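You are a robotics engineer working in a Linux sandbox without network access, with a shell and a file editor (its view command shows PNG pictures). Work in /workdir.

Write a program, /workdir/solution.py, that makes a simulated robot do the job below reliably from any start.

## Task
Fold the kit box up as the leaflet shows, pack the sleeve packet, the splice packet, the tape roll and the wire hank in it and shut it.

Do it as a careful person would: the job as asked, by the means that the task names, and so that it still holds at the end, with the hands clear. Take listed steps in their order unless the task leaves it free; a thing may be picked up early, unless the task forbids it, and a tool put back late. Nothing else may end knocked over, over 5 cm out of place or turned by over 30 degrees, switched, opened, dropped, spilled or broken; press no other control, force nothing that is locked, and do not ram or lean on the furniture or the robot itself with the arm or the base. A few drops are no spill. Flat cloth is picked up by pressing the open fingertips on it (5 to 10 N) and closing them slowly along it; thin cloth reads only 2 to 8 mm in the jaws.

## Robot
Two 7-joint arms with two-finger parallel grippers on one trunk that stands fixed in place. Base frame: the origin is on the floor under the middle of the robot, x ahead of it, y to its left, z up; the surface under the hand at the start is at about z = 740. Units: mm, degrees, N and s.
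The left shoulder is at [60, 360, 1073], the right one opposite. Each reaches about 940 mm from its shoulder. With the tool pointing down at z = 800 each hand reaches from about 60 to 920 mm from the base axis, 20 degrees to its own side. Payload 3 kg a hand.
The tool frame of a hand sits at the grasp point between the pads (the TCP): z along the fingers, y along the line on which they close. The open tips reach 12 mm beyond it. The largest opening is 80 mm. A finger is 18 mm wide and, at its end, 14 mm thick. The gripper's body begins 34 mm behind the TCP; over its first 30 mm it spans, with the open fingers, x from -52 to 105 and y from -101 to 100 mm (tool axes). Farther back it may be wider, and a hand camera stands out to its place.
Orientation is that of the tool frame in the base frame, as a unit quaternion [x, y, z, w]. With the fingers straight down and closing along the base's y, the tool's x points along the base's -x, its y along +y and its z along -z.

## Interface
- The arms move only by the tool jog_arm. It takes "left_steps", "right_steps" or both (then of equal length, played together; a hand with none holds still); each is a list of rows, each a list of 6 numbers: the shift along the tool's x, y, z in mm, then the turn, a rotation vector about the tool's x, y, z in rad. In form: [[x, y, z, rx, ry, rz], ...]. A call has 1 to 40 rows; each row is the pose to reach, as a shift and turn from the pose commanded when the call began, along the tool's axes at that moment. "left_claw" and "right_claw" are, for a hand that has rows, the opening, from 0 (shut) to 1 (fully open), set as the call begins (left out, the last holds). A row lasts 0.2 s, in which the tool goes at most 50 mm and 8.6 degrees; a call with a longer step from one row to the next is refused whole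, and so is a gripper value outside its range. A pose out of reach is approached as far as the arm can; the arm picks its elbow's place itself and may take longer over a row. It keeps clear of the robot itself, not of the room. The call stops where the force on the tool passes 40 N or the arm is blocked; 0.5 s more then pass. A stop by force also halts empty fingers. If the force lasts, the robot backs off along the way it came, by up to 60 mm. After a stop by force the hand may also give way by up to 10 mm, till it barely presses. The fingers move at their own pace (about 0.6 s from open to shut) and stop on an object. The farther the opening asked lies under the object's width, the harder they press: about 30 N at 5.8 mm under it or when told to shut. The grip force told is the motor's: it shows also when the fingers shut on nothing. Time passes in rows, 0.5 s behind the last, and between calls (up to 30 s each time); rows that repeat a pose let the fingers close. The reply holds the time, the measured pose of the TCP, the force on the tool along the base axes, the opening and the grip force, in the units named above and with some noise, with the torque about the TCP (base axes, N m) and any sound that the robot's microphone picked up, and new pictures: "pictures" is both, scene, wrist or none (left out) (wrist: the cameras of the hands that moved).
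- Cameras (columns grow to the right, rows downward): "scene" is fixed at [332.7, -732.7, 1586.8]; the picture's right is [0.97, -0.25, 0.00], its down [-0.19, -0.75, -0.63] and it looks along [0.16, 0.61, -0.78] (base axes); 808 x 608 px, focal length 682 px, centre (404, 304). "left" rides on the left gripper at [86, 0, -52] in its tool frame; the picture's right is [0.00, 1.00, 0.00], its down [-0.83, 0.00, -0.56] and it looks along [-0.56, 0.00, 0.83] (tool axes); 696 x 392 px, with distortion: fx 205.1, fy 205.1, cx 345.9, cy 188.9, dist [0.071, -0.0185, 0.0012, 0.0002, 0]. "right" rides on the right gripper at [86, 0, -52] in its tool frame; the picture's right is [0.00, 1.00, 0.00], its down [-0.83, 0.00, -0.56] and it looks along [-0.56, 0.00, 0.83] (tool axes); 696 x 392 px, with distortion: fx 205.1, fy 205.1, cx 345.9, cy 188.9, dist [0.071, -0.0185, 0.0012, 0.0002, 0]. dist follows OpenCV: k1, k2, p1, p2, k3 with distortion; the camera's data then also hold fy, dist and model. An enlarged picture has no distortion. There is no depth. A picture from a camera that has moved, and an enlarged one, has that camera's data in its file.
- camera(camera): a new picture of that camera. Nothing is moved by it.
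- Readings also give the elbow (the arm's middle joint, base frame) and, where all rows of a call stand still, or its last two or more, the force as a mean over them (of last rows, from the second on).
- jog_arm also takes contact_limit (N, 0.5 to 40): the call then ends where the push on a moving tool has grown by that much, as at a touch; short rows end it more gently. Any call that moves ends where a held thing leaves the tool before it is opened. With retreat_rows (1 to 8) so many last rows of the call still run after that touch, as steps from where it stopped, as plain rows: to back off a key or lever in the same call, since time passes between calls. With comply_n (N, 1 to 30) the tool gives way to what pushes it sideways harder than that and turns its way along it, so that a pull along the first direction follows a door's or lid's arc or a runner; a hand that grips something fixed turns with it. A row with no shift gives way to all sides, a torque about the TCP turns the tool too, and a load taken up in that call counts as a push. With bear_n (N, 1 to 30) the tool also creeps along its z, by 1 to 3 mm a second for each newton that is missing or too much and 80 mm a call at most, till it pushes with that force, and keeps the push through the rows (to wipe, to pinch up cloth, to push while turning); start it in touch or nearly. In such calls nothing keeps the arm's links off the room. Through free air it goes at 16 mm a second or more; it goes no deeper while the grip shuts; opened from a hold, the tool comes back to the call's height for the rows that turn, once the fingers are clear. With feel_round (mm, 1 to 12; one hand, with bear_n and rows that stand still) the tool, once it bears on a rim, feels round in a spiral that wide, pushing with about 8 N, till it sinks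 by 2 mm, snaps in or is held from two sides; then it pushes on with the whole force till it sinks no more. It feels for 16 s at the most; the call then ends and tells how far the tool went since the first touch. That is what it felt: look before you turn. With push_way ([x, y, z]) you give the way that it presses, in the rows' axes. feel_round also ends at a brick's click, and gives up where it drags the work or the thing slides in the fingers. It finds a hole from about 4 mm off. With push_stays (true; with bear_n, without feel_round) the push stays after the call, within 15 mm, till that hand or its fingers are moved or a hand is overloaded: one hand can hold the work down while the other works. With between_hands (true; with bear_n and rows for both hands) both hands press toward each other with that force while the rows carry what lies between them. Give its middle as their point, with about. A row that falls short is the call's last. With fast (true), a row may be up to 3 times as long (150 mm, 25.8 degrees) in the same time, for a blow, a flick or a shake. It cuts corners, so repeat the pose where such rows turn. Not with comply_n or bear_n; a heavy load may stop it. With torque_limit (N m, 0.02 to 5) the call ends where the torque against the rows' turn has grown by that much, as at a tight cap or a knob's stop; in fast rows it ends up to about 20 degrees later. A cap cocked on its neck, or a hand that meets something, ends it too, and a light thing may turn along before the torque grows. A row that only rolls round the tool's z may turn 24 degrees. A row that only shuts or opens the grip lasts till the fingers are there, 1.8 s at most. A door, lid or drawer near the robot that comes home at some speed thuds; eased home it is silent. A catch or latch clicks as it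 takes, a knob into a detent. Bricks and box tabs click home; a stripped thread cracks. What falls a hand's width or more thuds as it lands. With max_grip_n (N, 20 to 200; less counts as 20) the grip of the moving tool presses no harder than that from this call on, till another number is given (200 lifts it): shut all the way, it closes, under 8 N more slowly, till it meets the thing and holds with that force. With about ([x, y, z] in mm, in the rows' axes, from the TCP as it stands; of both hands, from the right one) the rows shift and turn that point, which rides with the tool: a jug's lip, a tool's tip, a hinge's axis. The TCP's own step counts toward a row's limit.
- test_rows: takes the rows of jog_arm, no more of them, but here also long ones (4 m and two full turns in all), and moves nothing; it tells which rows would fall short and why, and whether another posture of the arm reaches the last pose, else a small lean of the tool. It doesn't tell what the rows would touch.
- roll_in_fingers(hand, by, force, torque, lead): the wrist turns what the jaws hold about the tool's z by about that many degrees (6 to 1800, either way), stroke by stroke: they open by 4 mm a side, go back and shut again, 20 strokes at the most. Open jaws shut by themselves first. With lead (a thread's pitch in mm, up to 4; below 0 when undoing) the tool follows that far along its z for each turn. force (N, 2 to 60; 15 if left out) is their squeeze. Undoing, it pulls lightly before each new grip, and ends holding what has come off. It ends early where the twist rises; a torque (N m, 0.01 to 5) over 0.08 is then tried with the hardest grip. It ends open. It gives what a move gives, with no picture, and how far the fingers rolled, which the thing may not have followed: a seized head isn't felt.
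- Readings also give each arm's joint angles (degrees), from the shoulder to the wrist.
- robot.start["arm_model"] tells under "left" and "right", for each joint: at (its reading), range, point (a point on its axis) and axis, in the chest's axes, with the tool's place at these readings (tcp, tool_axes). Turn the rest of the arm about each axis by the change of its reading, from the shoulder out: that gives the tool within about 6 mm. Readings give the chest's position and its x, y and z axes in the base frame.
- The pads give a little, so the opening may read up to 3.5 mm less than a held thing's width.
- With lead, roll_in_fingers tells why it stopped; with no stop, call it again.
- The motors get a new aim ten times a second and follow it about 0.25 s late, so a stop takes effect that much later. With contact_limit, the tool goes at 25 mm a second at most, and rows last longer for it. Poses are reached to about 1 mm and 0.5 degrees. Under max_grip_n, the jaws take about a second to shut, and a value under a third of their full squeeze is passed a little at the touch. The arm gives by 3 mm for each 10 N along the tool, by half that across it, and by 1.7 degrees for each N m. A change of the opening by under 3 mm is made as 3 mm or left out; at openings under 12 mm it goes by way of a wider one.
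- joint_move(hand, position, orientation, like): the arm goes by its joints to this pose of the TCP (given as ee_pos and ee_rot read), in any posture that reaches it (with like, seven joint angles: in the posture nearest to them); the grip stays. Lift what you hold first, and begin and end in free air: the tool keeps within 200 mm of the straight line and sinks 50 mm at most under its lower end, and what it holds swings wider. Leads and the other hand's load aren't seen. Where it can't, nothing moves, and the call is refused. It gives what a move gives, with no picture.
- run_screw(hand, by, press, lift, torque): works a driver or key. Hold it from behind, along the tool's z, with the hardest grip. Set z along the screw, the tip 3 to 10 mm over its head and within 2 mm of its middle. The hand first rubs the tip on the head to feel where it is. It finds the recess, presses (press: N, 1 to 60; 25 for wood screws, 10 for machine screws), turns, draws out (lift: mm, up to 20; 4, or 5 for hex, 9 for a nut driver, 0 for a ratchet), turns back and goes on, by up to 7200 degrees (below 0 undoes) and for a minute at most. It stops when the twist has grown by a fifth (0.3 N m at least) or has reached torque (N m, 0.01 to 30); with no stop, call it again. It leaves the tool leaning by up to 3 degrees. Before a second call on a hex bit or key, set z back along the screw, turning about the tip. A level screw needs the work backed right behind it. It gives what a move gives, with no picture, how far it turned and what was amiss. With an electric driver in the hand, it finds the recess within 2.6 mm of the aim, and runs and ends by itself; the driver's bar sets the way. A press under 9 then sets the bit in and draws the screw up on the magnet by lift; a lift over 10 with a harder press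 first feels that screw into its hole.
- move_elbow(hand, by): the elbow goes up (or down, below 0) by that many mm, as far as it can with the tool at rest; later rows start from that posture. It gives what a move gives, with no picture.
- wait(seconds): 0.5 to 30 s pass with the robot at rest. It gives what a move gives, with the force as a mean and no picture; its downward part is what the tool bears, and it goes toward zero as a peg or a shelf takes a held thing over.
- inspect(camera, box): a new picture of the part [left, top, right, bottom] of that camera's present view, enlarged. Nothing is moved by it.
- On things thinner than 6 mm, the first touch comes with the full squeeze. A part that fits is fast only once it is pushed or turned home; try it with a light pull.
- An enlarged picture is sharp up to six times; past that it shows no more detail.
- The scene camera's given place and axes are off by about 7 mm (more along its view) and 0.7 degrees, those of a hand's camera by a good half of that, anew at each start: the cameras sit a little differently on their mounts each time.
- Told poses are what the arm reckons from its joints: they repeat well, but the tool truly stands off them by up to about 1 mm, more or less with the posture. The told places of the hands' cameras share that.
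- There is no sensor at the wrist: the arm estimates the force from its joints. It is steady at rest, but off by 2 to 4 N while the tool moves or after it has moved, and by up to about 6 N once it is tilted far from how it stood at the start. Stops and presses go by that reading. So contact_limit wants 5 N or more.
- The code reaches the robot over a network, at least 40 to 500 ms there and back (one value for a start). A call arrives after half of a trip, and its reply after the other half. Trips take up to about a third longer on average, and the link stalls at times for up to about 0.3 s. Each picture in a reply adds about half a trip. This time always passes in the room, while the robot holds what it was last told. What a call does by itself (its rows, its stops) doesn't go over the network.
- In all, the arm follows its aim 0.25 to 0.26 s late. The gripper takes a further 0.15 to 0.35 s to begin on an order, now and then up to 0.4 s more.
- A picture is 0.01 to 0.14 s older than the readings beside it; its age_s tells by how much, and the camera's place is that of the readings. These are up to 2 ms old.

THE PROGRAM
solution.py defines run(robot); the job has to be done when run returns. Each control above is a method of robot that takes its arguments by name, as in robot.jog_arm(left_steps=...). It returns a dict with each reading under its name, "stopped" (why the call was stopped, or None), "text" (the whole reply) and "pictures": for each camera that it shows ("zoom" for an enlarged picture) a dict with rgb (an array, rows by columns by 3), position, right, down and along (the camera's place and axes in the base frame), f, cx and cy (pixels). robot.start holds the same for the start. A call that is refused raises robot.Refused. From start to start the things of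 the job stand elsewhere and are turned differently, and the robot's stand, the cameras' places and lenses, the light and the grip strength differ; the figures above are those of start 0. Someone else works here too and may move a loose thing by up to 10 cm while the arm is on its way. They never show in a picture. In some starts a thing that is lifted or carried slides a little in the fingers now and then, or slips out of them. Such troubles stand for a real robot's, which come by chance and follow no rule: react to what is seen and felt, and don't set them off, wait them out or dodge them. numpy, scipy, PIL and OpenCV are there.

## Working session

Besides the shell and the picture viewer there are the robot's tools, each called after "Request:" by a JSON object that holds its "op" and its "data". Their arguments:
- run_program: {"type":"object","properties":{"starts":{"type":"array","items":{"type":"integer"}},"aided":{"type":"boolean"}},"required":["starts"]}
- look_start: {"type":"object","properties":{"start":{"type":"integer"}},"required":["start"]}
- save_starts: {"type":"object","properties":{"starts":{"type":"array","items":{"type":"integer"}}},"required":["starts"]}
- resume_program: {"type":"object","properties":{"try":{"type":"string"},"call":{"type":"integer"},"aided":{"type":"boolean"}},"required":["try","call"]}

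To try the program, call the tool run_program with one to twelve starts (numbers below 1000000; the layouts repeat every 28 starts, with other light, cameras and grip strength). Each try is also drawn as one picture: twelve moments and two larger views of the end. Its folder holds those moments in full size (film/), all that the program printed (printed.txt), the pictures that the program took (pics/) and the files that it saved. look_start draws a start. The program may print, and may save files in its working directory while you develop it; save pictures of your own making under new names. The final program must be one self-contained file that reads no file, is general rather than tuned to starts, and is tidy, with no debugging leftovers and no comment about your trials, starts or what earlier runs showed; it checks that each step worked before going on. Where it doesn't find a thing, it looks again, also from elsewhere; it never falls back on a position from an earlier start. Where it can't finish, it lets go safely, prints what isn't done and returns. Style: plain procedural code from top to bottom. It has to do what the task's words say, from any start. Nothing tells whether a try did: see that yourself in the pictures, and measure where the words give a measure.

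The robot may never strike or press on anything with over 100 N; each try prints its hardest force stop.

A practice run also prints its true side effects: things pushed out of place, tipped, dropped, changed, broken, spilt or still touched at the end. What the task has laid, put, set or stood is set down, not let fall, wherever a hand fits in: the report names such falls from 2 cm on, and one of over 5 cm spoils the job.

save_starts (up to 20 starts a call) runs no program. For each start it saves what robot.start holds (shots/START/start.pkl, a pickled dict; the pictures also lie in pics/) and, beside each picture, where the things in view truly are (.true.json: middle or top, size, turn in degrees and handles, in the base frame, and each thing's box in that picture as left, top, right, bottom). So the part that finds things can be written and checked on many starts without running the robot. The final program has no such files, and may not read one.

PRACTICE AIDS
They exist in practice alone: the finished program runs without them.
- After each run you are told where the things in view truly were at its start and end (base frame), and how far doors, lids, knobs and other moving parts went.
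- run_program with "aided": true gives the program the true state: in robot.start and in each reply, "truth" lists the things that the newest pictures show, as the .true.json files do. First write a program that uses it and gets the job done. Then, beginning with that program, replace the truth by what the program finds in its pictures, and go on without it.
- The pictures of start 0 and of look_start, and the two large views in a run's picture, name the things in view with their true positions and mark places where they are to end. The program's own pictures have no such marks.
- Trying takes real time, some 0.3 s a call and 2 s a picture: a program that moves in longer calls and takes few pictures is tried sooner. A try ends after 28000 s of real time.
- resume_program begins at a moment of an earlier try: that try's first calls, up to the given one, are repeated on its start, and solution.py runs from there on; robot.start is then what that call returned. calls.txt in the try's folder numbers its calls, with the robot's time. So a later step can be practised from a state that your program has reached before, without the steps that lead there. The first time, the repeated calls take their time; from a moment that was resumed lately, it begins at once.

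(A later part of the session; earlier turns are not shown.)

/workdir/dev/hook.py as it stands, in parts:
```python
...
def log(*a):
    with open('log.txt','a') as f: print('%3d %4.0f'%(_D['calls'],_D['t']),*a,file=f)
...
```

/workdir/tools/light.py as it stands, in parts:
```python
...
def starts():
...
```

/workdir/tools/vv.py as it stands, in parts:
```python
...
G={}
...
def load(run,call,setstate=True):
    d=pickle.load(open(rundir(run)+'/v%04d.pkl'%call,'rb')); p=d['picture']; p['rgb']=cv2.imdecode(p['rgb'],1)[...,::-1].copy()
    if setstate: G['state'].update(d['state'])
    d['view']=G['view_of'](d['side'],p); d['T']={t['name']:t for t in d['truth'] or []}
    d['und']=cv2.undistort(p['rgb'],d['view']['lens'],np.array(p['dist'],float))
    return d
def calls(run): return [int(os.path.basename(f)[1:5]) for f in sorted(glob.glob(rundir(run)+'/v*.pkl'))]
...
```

```bash
cd /workdir/tools && python light.py
```

```text
176
((0.0) 149 'l' [191 203 173] [201 216 192] (0.93) [93 154 128] (0.112) (0.05) (0.0))
((0.41) 61 'r' [255 245 183] [255 255 205] (0.96) [179 214 173] (0.0) (0.0) (0.0))
((0.59) 61 'l' [255 237 176] [255 255 205] (1.0) [139 186 142] (0.0) (0.0) (0.0))
((0.99) 9 'r' [205 175 134] [225 200 159] (0.94) [106 147 119] (0.001) (0.0) (0.0))
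((0.99) 25 'r' [197 175 142] [210 189 158] (1.0) [111 153 141] (0.0) (0.0) (0.0))
((0.99) 27 'r' [222 198 149] [232 210 164] (0.84) [130 165 130] (0.004) (0.0) (0.0))
((0.99) 105 'l' [218 200 173] [231 214 188] (1.0) [101 155 131] (0.0) (0.0) (0.0))
((0.99) 106 'r' [168 136 104] [189 157 124] (0.9) [80 108 91] (0.007) (0.0) (0.0))
brightest
((0.41) 61 'r' [255 245 183] [255 255 205] (0.96) [179 214 173] (0.0) (0.0) (0.0))
((0.59) 61 'l' [255 237 176] [255 255 205] (1.0) [139 186 142] (0.0) (0.0) (0.0))
((0.99) 146 'l' [254 218 179] [255 239 202] (0.93) [124 170 140] (0.0) (0.0) (0.0))
((1.0) 117 'r' [251 216 170] [255 235 192] (1.0) [156 193 161] (0.0) (0.0) (0.0))
((1.0) 105 'r' [232 209 177] [241 219 189] (0.95) [131 179 155] (0.0) (0.0) (0.0))
((1.0) 20 'r' [241 208 171] [250 219 184] (0.98) [132 170 145] (0.0) (0.0) (0.0))
((1.0) 27 'l' [240 208 165] [249 219 179] (1.0) [119 160 128] (0.0) (0.0) (0.0))
((1.0) 117 'l' [243 208 167] [255 232 194] (0.87) [123 165 134] (0.0) (0.0) (0.0))
((1.0) 20 'l' [239 204 164] [248 214 176] (0.99) [133 170 142] (0.0) (0.0) (0.0))
((0.99) 129 'l' [219 204 168] [229 216 185] (1.0) [99 153 126] (0.0) (0.0) (0.0))
((0.0) 149 'l' [191 203 173] [201 216 192] (0.93) [93 154 128] (0.112) (0.05) (0.0))
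((1.0) 154 'l' [237 201 159] [252 219 178] (0.9) [102 149 117] (0.0) (0.0) (0.0))
darkest
((1.0) 19 'l' [119 91 62] [130 101 70] (1.0) [42 64 45] (0.0) (0.0) (0.0))
((1.0) 19 'r' [123 95 65] [136 108 76] (1.0) [50 73 56] (0.0) (0.0) (0.0))
((1.0) 109 'l' [126 105 77] [147 126 97] (1.0) [54 85 67] (0.0) (0.0) (0.0))
table
((1.0) 111 'l' [217 185 143] [229 199 160] (0.69) [114 141 107] (0.0) (0.0) (0.0))
((1.0) 150 'r' [217 176 121] [228 189 135] (0.74) [108 140 103] (0.0) (0.0) (0.0))
((1.0) 2 'r' [183 140 97] [204 163 116] (0.78) [92 114 89] (0.0) (0.0) (0.0))
```

```bash
cd /workdir/tools && cat > /tmp/c1.py <<'E'
from light import *
R=[]
def ab(px): m=np.median(px,0)+8.; return np.log(m[0]/m[1]),np.log(m[2]/m[1]),m[1]
for n,side,v,im,T in starts():
    sh=G['shadow'](v,G['panel_frames']()); ok=np.zeros(sh.shape,bool); ok[20:235,20:-20]=1
    m=(cv2.erode(sh,np.ones((11,11)))>0)&ok; ring=G['grown'](sh,25)&~G['grown'](sh,13)&ok
    if m.sum()>500: R.append((n,side=='left',*ab(im[m]),*ab(im[ring]),*ab(im[358:378,150:550].reshape(-1,3))))
R=np.array(R); np.save('/tmp/R.npy',R)
np.set_printoptions(precision=3,suppress=True,linewidth=150)
ca,cb,cg,ta,tb,tg,sa,sb,sg=R[:,2:].T
P=lambda x:np.percentile(x,[0,1,5,50,95,99,100])
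for k,x in dict(ca=ca,cb=cb,ta=ta,tb=tb,sa=sa,sb=sb,sg=sg,cg=cg,ca_sa=ca-sa,cb_sb=cb-sb,ta_sa=ta-sa,tb_sb=tb-sb,ca_ta=ca-ta,cb_tb=cb-tb).items(): print(k,P(x))
print(np.corrcoef([ca,cb,ta,tb,sa,sb,cg]))
print(R[np.argsort(ca)[:8]]); print(R[np.argsort(-ca)[:4]])
L=R[R[:,1]==1]; Q=R[R[:,1]==0]; print('left-right',P(L[:,2]-Q[:,2]),P(L[:,3]-Q[:,3]))
E
cp /tmp/c1.py c1.py && python c1.py; rm c1.py
```

```text
ca [-0.059  0.061  0.104  0.179  0.243  0.258  0.279]
cb [-0.355 -0.35  -0.344 -0.261 -0.176 -0.153 -0.139]
ta [-0.472 -0.406 -0.378 -0.281 -0.187 -0.156 -0.128]
tb [-0.321 -0.3   -0.277 -0.203 -0.12  -0.092 -0.077]
sa [-0.131 -0.061 -0.033  0.049  0.122  0.154  0.246]
sb [-0.24  -0.182 -0.141 -0.075  0.022  0.046  0.056]
sg [ 80.    88.25  98.75 140.5  191.25 209.   230.  ]
cg [ 99.   110.5  136.   167.   212.   230.75 253.  ]
ca_sa [-0.059  0.022  0.052  0.133  0.195  0.211  0.213]
cb_sb [-0.341 -0.304 -0.265 -0.197 -0.106 -0.079 -0.059]
ta_sa [-0.458 -0.44  -0.412 -0.331 -0.24  -0.201 -0.182]
tb_sb [-0.311 -0.242 -0.214 -0.134 -0.045 -0.024 -0.02 ]
ca_ta [0.21  0.328 0.351 0.46  0.551 0.575 0.614]
cb_tb [-0.128 -0.124 -0.11  -0.062 -0.005  0.021  0.091]
[[ 1.    -0.78   0.364 -0.523  0.586 -0.386 -0.659]
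 [-0.78   1.    -0.352  0.752 -0.447  0.509  0.532]
 [ 0.364 -0.352  1.     0.028  0.521 -0.356  0.082]
 [-0.523  0.752  0.028  1.    -0.333  0.45   0.231]
 [ 0.586 -0.447  0.521 -0.333  1.    -0.688 -0.118]
 [-0.386  0.509 -0.356  0.45  -0.688  1.     0.051]
 [-0.659  0.532  0.082  0.231 -0.118  0.051  1.   ]]
[[149.      1.     -0.059  -0.153 211.     -0.472  -0.175 162.     -0.131  -0.094 122.   ]
 [ 61.      0.      0.039  -0.281 253.     -0.172  -0.204 222.      0.097  -0.093 215.   ]
 [129.      1.      0.068  -0.186 212.     -0.409  -0.184 161.     -0.005  -0.03  203.   ]
 [ 61.      1.      0.071  -0.286 245.     -0.277  -0.257 194.      0.021  -0.067 139.   ]
 [133.      0.      0.082  -0.176 198.     -0.257  -0.093 181.     -0.037   0.056 139.   ]
 [105.      1.      0.083  -0.139 208.     -0.402  -0.159 163.     -0.016  -0.059 192.   ]
 [157.      0.      0.091  -0.166 190.     -0.361  -0.109 155.     -0.006  -0.013 159.   ]
 [157.      1.      0.095  -0.152 191.     -0.348  -0.119 143.     -0.031   0.006 162.   ]]
[[112.      0.      0.279  -0.316 118.     -0.258  -0.233 101.      0.109  -0.056 148.   ]
 [104.      0.      0.259  -0.35  159.     -0.166  -0.25  131.      0.085  -0.093 157.   ]
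 [ 22.      0.      0.257  -0.347 174.     -0.188  -0.262 152.      0.246  -0.24  122.   ]
 [  2.      0.      0.255  -0.343 148.     -0.199  -0.229 122.      0.103  -0.13  148.   ]]
left-right [-0.204 -0.091 -0.056 -0.001  0.061  0.071  0.084] [-0.07  -0.058 -0.039 -0.001  0.047  0.08   0.136]
```

```bash
cd /workdir && ls runs/062_start61/*.pkl | tr '\n' ' ' && python tools/vv.py c 062_start61/19 062_start61/20 062_start61/22
```

```text
runs/062_start61/c0000_lay_out.pkl runs/062_start61/c0006_lay_out.pkl runs/062_start61/v0002.pkl runs/062_start61/v0003.pkl runs/062_start61/v0005.pkl runs/062_start61/v0006.pkl runs/062_start61/v0016.pkl runs/062_start61/v0017.pkl runs/062_start61/v0019.pkl runs/062_start61/v0020.pkl runs/062_start61/v0022.pkl runs/062_start61/v0023.pkl runs/062_start61/v0025.pkl runs/062_start61/v0026.pkl runs/062_start61/v0028.pkl runs/062_start61/v0029.pkl runs/062_start61/v0031.pkl runs/062_start61/v0032.pkl runs/062_start61/v0034.pkl runs/062_start61/v0035.pkl 
```

View /workdir/view/s.png

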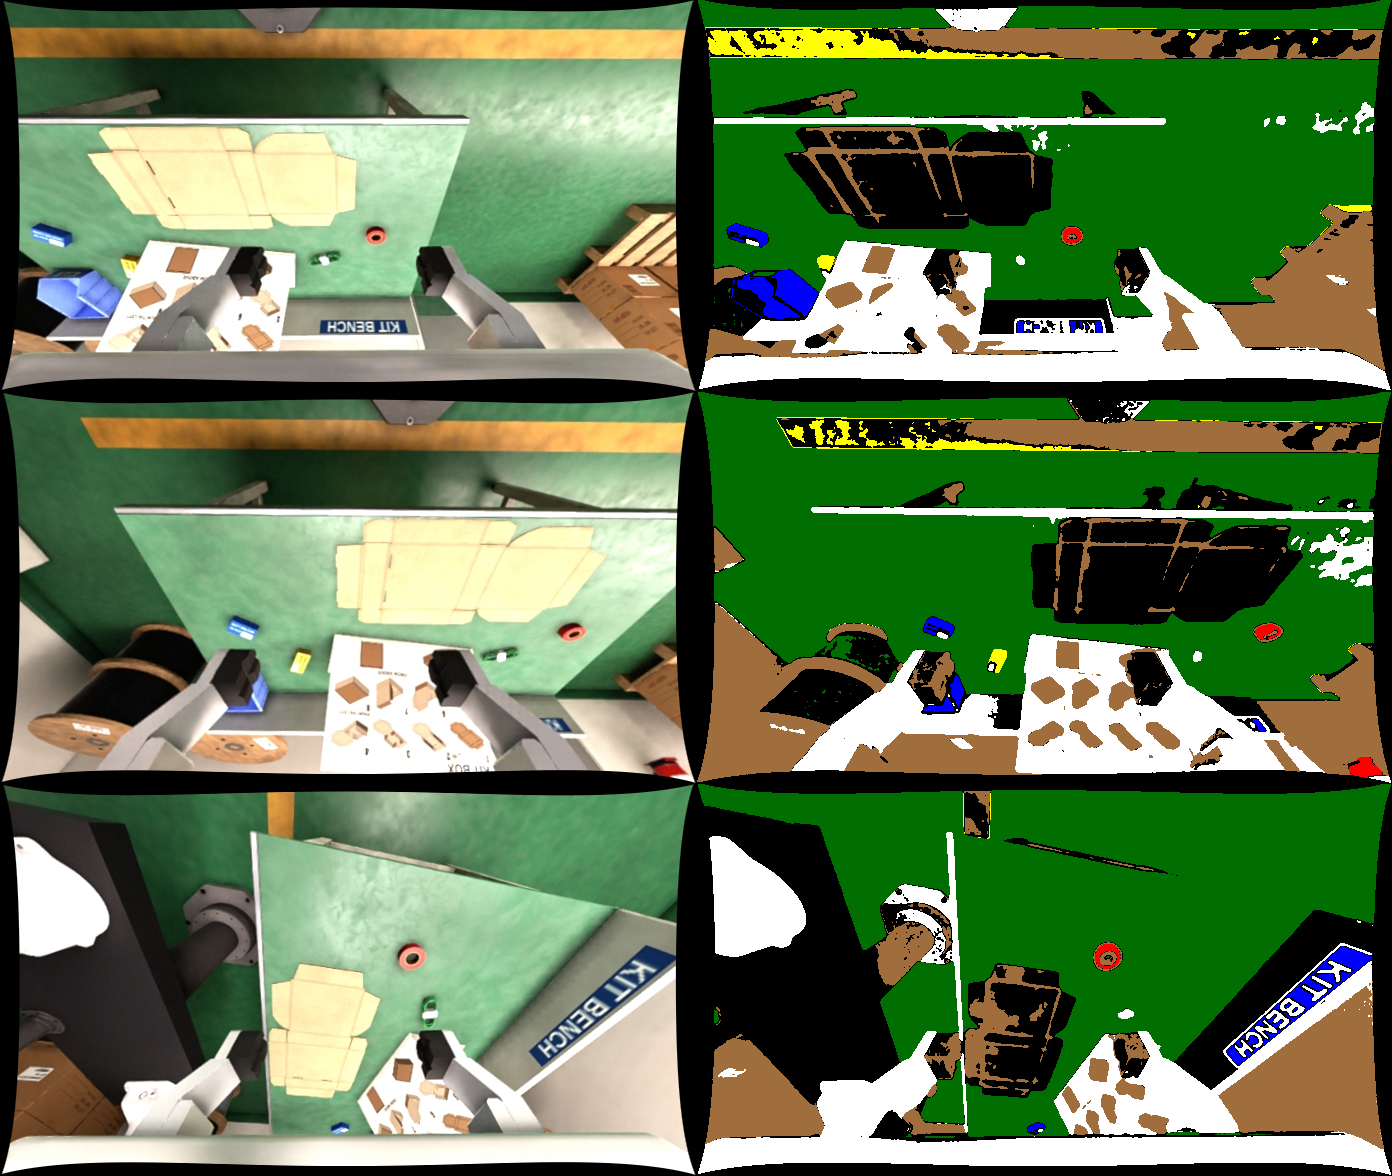

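```bash
cd /workdir/tools && cat > c2.py <<'E'
from vv import *
def ab(px): m=np.median(px,0)+8.; return round(float(np.log(m[0]/m[1])),2),round(float(np.log(m[2]/m[1])),2),int(m[1])
for run in ('062_start37',):
  for side in ('left','right'):
    o=[]
    for c in calls(run)[4:]:
        d=load(run,c)
        if d['side']!=side: continue
        v=d['view']; im=d['und']
        sh=G['shadow'](v,G['panel_frames']()); ok=np.zeros(sh.shape,bool); ok[20:235,20:-20]=1
        m=(cv2.erode(sh,np.ones((11,11)))>0)&ok; ring=G['grown'](sh,25)&~G['grown'](sh,13)&ok
        if m.sum()>500: o.append('%d %s %s %s mean%s'%(c,ab(im[m]),ab(im[ring]),ab(im[358:378,150:550].reshape(-1,3)),d['picture']['rgb'].mean((0,1)).astype(int)))
    print(side); print('\n'.join(o[::2]))
import light
for n,side,v,im,T in light.starts():
    if n in(149,61,129,2,19): print(n,side,v['position'].round(),im[20:-20,20:-20].mean((0,1)).round(),G['state']['model']['place'].round())
E
python c2.py; rm c2.py
```

```text
left
8 (0.21, -0.28, 152) (-0.31, -0.24, 117) (0.0, -0.1, 98) mean[ 91 107  85]
22 (0.24, -0.31, 119) (-0.35, -0.21, 68) (0.04, -0.06, 158) mean[118 111  93]
36 (0.2, -0.27, 163) (-0.21, -0.18, 111) (0.03, -0.04, 115) mean[107 116  92]
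48 (0.19, -0.27, 163) (-0.29, -0.24, 126) (0.03, -0.06, 100) mean[115 120  98]
62 (0.2, -0.27, 160) (-0.27, -0.22, 115) (0.13, -0.11, 104) mean[127 124  98]
68 (0.23, -0.29, 143) (-0.32, -0.25, 128) (0.05, -0.07, 167) mean[113 109  90]
112 (0.22, -0.3, 143) (-0.32, -0.24, 125) (0.05, -0.07, 163) mean[109 105  87]
157 (0.22, -0.3, 131) (-0.31, -0.24, 116) (0.05, -0.06, 151) mean[100  96  80]
185 (0.23, -0.29, 134) (-0.29, -0.23, 119) (0.04, -0.07, 160) mean[102 100  83]
218 (0.23, -0.3, 133) (-0.28, -0.23, 111) (0.05, -0.07, 156) mean[101  98  81]
250 (0.23, -0.3, 136) (-0.32, -0.25, 114) (0.05, -0.06, 161) mean[103 101  84]
313 (0.21, -0.29, 131) (-0.14, -0.28, 133) (0.01, -0.06, 155) mean[90 94 80]
337 (0.23, -0.3, 140) (-0.29, -0.23, 115) (0.02, -0.05, 164) mean[ 97 100  86]
381 (0.23, -0.31, 136) (-0.31, -0.26, 123) (0.04, -0.06, 173) mean[107 106  88]
403 (0.25, -0.3, 118) (-0.29, -0.23, 110) (0.0, -0.1, 102) mean[82 99 80]
435 (0.24, -0.31, 127) (-0.32, -0.25, 114) (0.04, -0.06, 160) mean[96 96 79]
459 (0.21, -0.27, 155) (-0.33, -0.29, 72) (0.01, -0.06, 101) mean[ 83 100  78]
490 (0.21, -0.27, 118) (-0.2, -0.24, 111) (0.01, -0.05, 158) mean[89 96 82]
509 (-0.13, -0.23, 106) (-0.29, -0.25, 112) (0.01, -0.05, 139) mean[79 85 72]
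right
20 (0.18, -0.26, 151) (-0.3, -0.21, 118) (0.08, -0.06, 120) mean[ 99 103  86]
49 (0.18, -0.25, 160) (-0.31, -0.21, 130) (0.08, -0.06, 128) mean[106 111  92]
61 (0.19, -0.26, 151) (-0.41, -0.27, 90) (-0.15, -0.07, 102) mean[113 112  89]
67 (0.21, -0.28, 126) (-0.29, -0.19, 125) (-0.21, -0.16, 146) mean[105 103  85]
111 (0.21, -0.27, 139) (-0.21, -0.14, 121) (-0.03, -0.13, 120) mean[97 99 83]
156 (0.22, -0.29, 132) (-0.19, -0.14, 118) (-0.04, -0.14, 118) mean[98 99 83]
184 (0.23, -0.28, 121) (-0.2, -0.13, 124) (-0.05, -0.13, 112) mean[91 94 79]
217 (0.23, -0.29, 125) (-0.18, -0.13, 115) (-0.04, -0.13, 117) mean[94 98 83]
249 (0.23, -0.28, 119) (-0.2, -0.14, 112) (-0.06, -0.13, 109) mean[87 91 77]
359 (0.21, -0.28, 144) (-0.34, -0.23, 119) (0.03, -0.12, 92) mean[92 98 88]
397 (0.3, -0.34, 86) (-0.26, -0.19, 88) (-0.08, -0.12, 120) mean[88 97 83]
434 (0.38, -0.38, 60) (-0.27, -0.19, 85) (-0.12, -0.12, 131) mean[88 98 85]
470 (0.37, -0.57, 55) (-0.26, -0.18, 84) (-0.08, -0.14, 136) mean[84 94 81]
505 (0.16, -0.27, 63) (-0.32, -0.21, 102) (0.0, -0.08, 86) mean[77 82 74]
511 (0.17, -0.31, 64) (-0.29, -0.19, 114) (-0.02, -0.1, 92) mean[87 92 84]
2 left [ 539.  299. 1102.] [124. 124. 101.] [492. -59.  17.]
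2 right [ 454. -224. 1129.] [123. 117.  95.] [492. -59.  17.]
19 left [ 555.  188. 1060.] [86. 88. 70.] [591. -21.  29.]
19 right [ 461. -213. 1124.] [83. 85. 67.] [591. -21.  29.]
61 left [ 452.  111. 1127.] [175. 188. 154.] [ 563. -153.    3.]
61 right [ 470. -378. 1134.] [160. 170. 137.] [ 563. -153.    3.]
129 left [ 596.  137. 1120.] [145. 164. 149.] [ 565. -164.   16.]
129 right [ 442. -336. 1026.] [135. 140. 115.] [ 565. -164.   16.]
149 left [ 590.  141. 1052.] [122. 162. 148.] [ 514. -173.   13.]
149 right [ 408. -278. 1092.] [123. 131. 102.] [ 514. -173.   13.]
```

```bash
cd /workdir/tools && cat ed.py; cat > c2.py <<'E'
from vv import *
import light
spots=np.array([[(x,y,740.) for x in range(400,720,10) for y in range(-300,300,10)]])
def est(v,im):
    r,g,b=cv2.split(cv2.GaussianBlur(im.astype(np.float32),(0,0),.7)+8)
    px=G['project'](v,spots)[0]; ok=(px[0,:,0]>20)&(px[0,:,0]<676)&(px[0,:,1]>20)&(px[0,:,1]<250)
    a,b=(G['sample'](np.log(c/g),px)[0][ok] for c in(r,b))
    return np.r_[np.percentile(a,(5,10,20,80,90,95)),np.percentile(b,(20,35,50)),ok.mean()]
np.set_printoptions(precision=2,suppress=True,linewidth=150)
for r in sorted(glob.glob('/workdir/runs/*/v0002.pkl')):
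    run=r.split('/')[3]
    for c in (2,3):
        try: d=load(run,c)
        except Exception as e: continue
        print(run,d['side'][0],est(d['view'],d['und']))
R=np.array([est(v,im) for n,side,v,im,T in light.starts()])
print(np.percentile(R,[0,5,50,95,100],axis=0))
E
python c2.py; rm c2.py
```

```text
def sub(f,a,b):
    f='/workdir/'+f; s=open(f).read(); assert s.count(a)==1,(f,a,s.count(a)); open(f,'w').write(s.replace(a,b))
def func(f,name,new):
    """replace a top-level function"""
    import re
    f='/workdir/'+f; s=open(f).read(); i=s.index('def %s('%name); m=re.search(r'\n\n\n',s[i:]); j=i+m.start()+1 if m else len(s)
    open(f,'w').write(s[:i]+new.strip('\n')+'\n'+s[j:] if new else s[:i]+s[j+2:])
050_start12 l [-0.45 -0.42 -0.38  0.14  0.14  0.15 -0.2  -0.19 -0.19  1.  ]
050_start12 r [-0.38 -0.36 -0.32  0.11  0.12  0.12 -0.17 -0.17 -0.16  1.  ]
050_start3 l [-0.4  -0.37 -0.3   0.14  0.15  0.15 -0.2  -0.19 -0.19  1.  ]
050_start3 r [-0.3  -0.28 -0.23  0.16  0.16  0.17 -0.2  -0.2  -0.19  1.  ]
051_start10 l [-0.35 -0.32 -0.09  0.18  0.19  0.2  -0.28 -0.27 -0.26  1.  ]
051_start10 r [-0.26 -0.21  0.01  0.18  0.19  0.19 -0.28 -0.27 -0.27  1.  ]
053_start12 l [-0.45 -0.42 -0.38  0.14  0.14  0.15 -0.2  -0.19 -0.19  1.  ]
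053_start12 r [-0.38 -0.36 -0.32  0.11  0.12  0.12 -0.17 -0.17 -0.16  1.  ]
053_start3 l [-0.4  -0.36 -0.3   0.14  0.15  0.15 -0.2  -0.19 -0.19  1.  ]
053_start3 r [-0.3  -0.28 -0.23  0.16  0.16  0.17 -0.2  -0.2  -0.19  1.  ]
054_start19 l [-0.4  -0.38 -0.35  0.24  0.25  0.25 -0.34 -0.34 -0.33  1.  ]
054_start19 r [-0.34 -0.33 -0.3   0.23  0.23  0.24 -0.33 -0.33 -0.32  1.  ]
055_start12 l [-0.45 -0.42 -0.38  0.14  0.14  0.15 -0.2  -0.19 -0.19  1.  ]
055_start12 r [-0.38 -0.36 -0.32  0.11  0.12  0.12 -0.17 -0.17 -0.16  1.  ]
055_start3 l [-0.4  -0.37 -0.3   0.14  0.15  0.15 -0.2  -0.19 -0.19  1.  ]
055_start3 r [-0.3  -0.28 -0.22  0.16  0.16  0.17 -0.2  -0.2  -0.19  1.  ]
060_start31 l [-0.34 -0.3  -0.24  0.15  0.15  0.16 -0.22 -0.22 -0.21  1.  ]
060_start31 r [-0.26 -0.24 -0.19  0.15  0.16  0.16 -0.22 -0.22 -0.21  1.  ]
060_start33 l [-0.35 -0.3  -0.12  0.17  0.17  0.18 -0.28 -0.28 -0.27  1.  ]
060_start33 r [-0.29 -0.24 -0.11  0.19  0.19  0.19 -0.29 -0.28 -0.28  1.  ]
060_start41 l [-0.47 -0.46 -0.43  0.14  0.15  0.15 -0.23 -0.23 -0.22  1.  ]
060_start41 r [-0.4  -0.39 -0.36  0.12  0.13  0.14 -0.22 -0.2  -0.18  1.  ]
062_start37 l [-0.36 -0.33 -0.29  0.19  0.19  0.2  -0.27 -0.26 -0.25  1.  ]
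062_start37 r [-0.32 -0.3  -0.27  0.17  0.17  0.18 -0.24 -0.24 -0.23  1.  ]
062_start48 l [-0.64 -0.45 -0.39  0.16  0.16  0.16 -0.22 -0.21 -0.21  1.  ]
062_start48 r [-0.41 -0.33 -0.3   0.13  0.14  0.14 -0.21 -0.21 -0.2   1.  ]
062_start50 l [-0.68 -0.41 -0.03  0.12  0.13  0.13 -0.23 -0.22 -0.21  1.  ]
062_start50 r [-0.31 -0.21 -0.08  0.12  0.12  0.13 -0.21 -0.2  -0.19  1.  ]
062_start61 l [-0.25 -0.21 -0.05  0.    0.    0.02 -0.24 -0.23 -0.21  1.  ]
062_start61 r [-0.2  -0.14 -0.02  0.08  0.09  0.11 -0.28 -0.27 -0.27  1.  ]
[[-0.68 -0.52 -0.43 -0.06 -0.06 -0.05 -0.36 -0.35 -0.34  0.46]
 [-0.46 -0.41 -0.37  0.1   0.12  0.13 -0.35 -0.34 -0.33  0.55]
 [-0.33 -0.29 -0.23  0.18  0.2   0.21 -0.27 -0.26 -0.25  0.85]
 [-0.22 -0.17  0.14  0.24  0.25  0.27 -0.18 -0.17 -0.15  1.  ]
 [ 0.04  0.17  0.22  0.28  0.3   0.34 -0.15 -0.13 -0.11  1.  ]]
```

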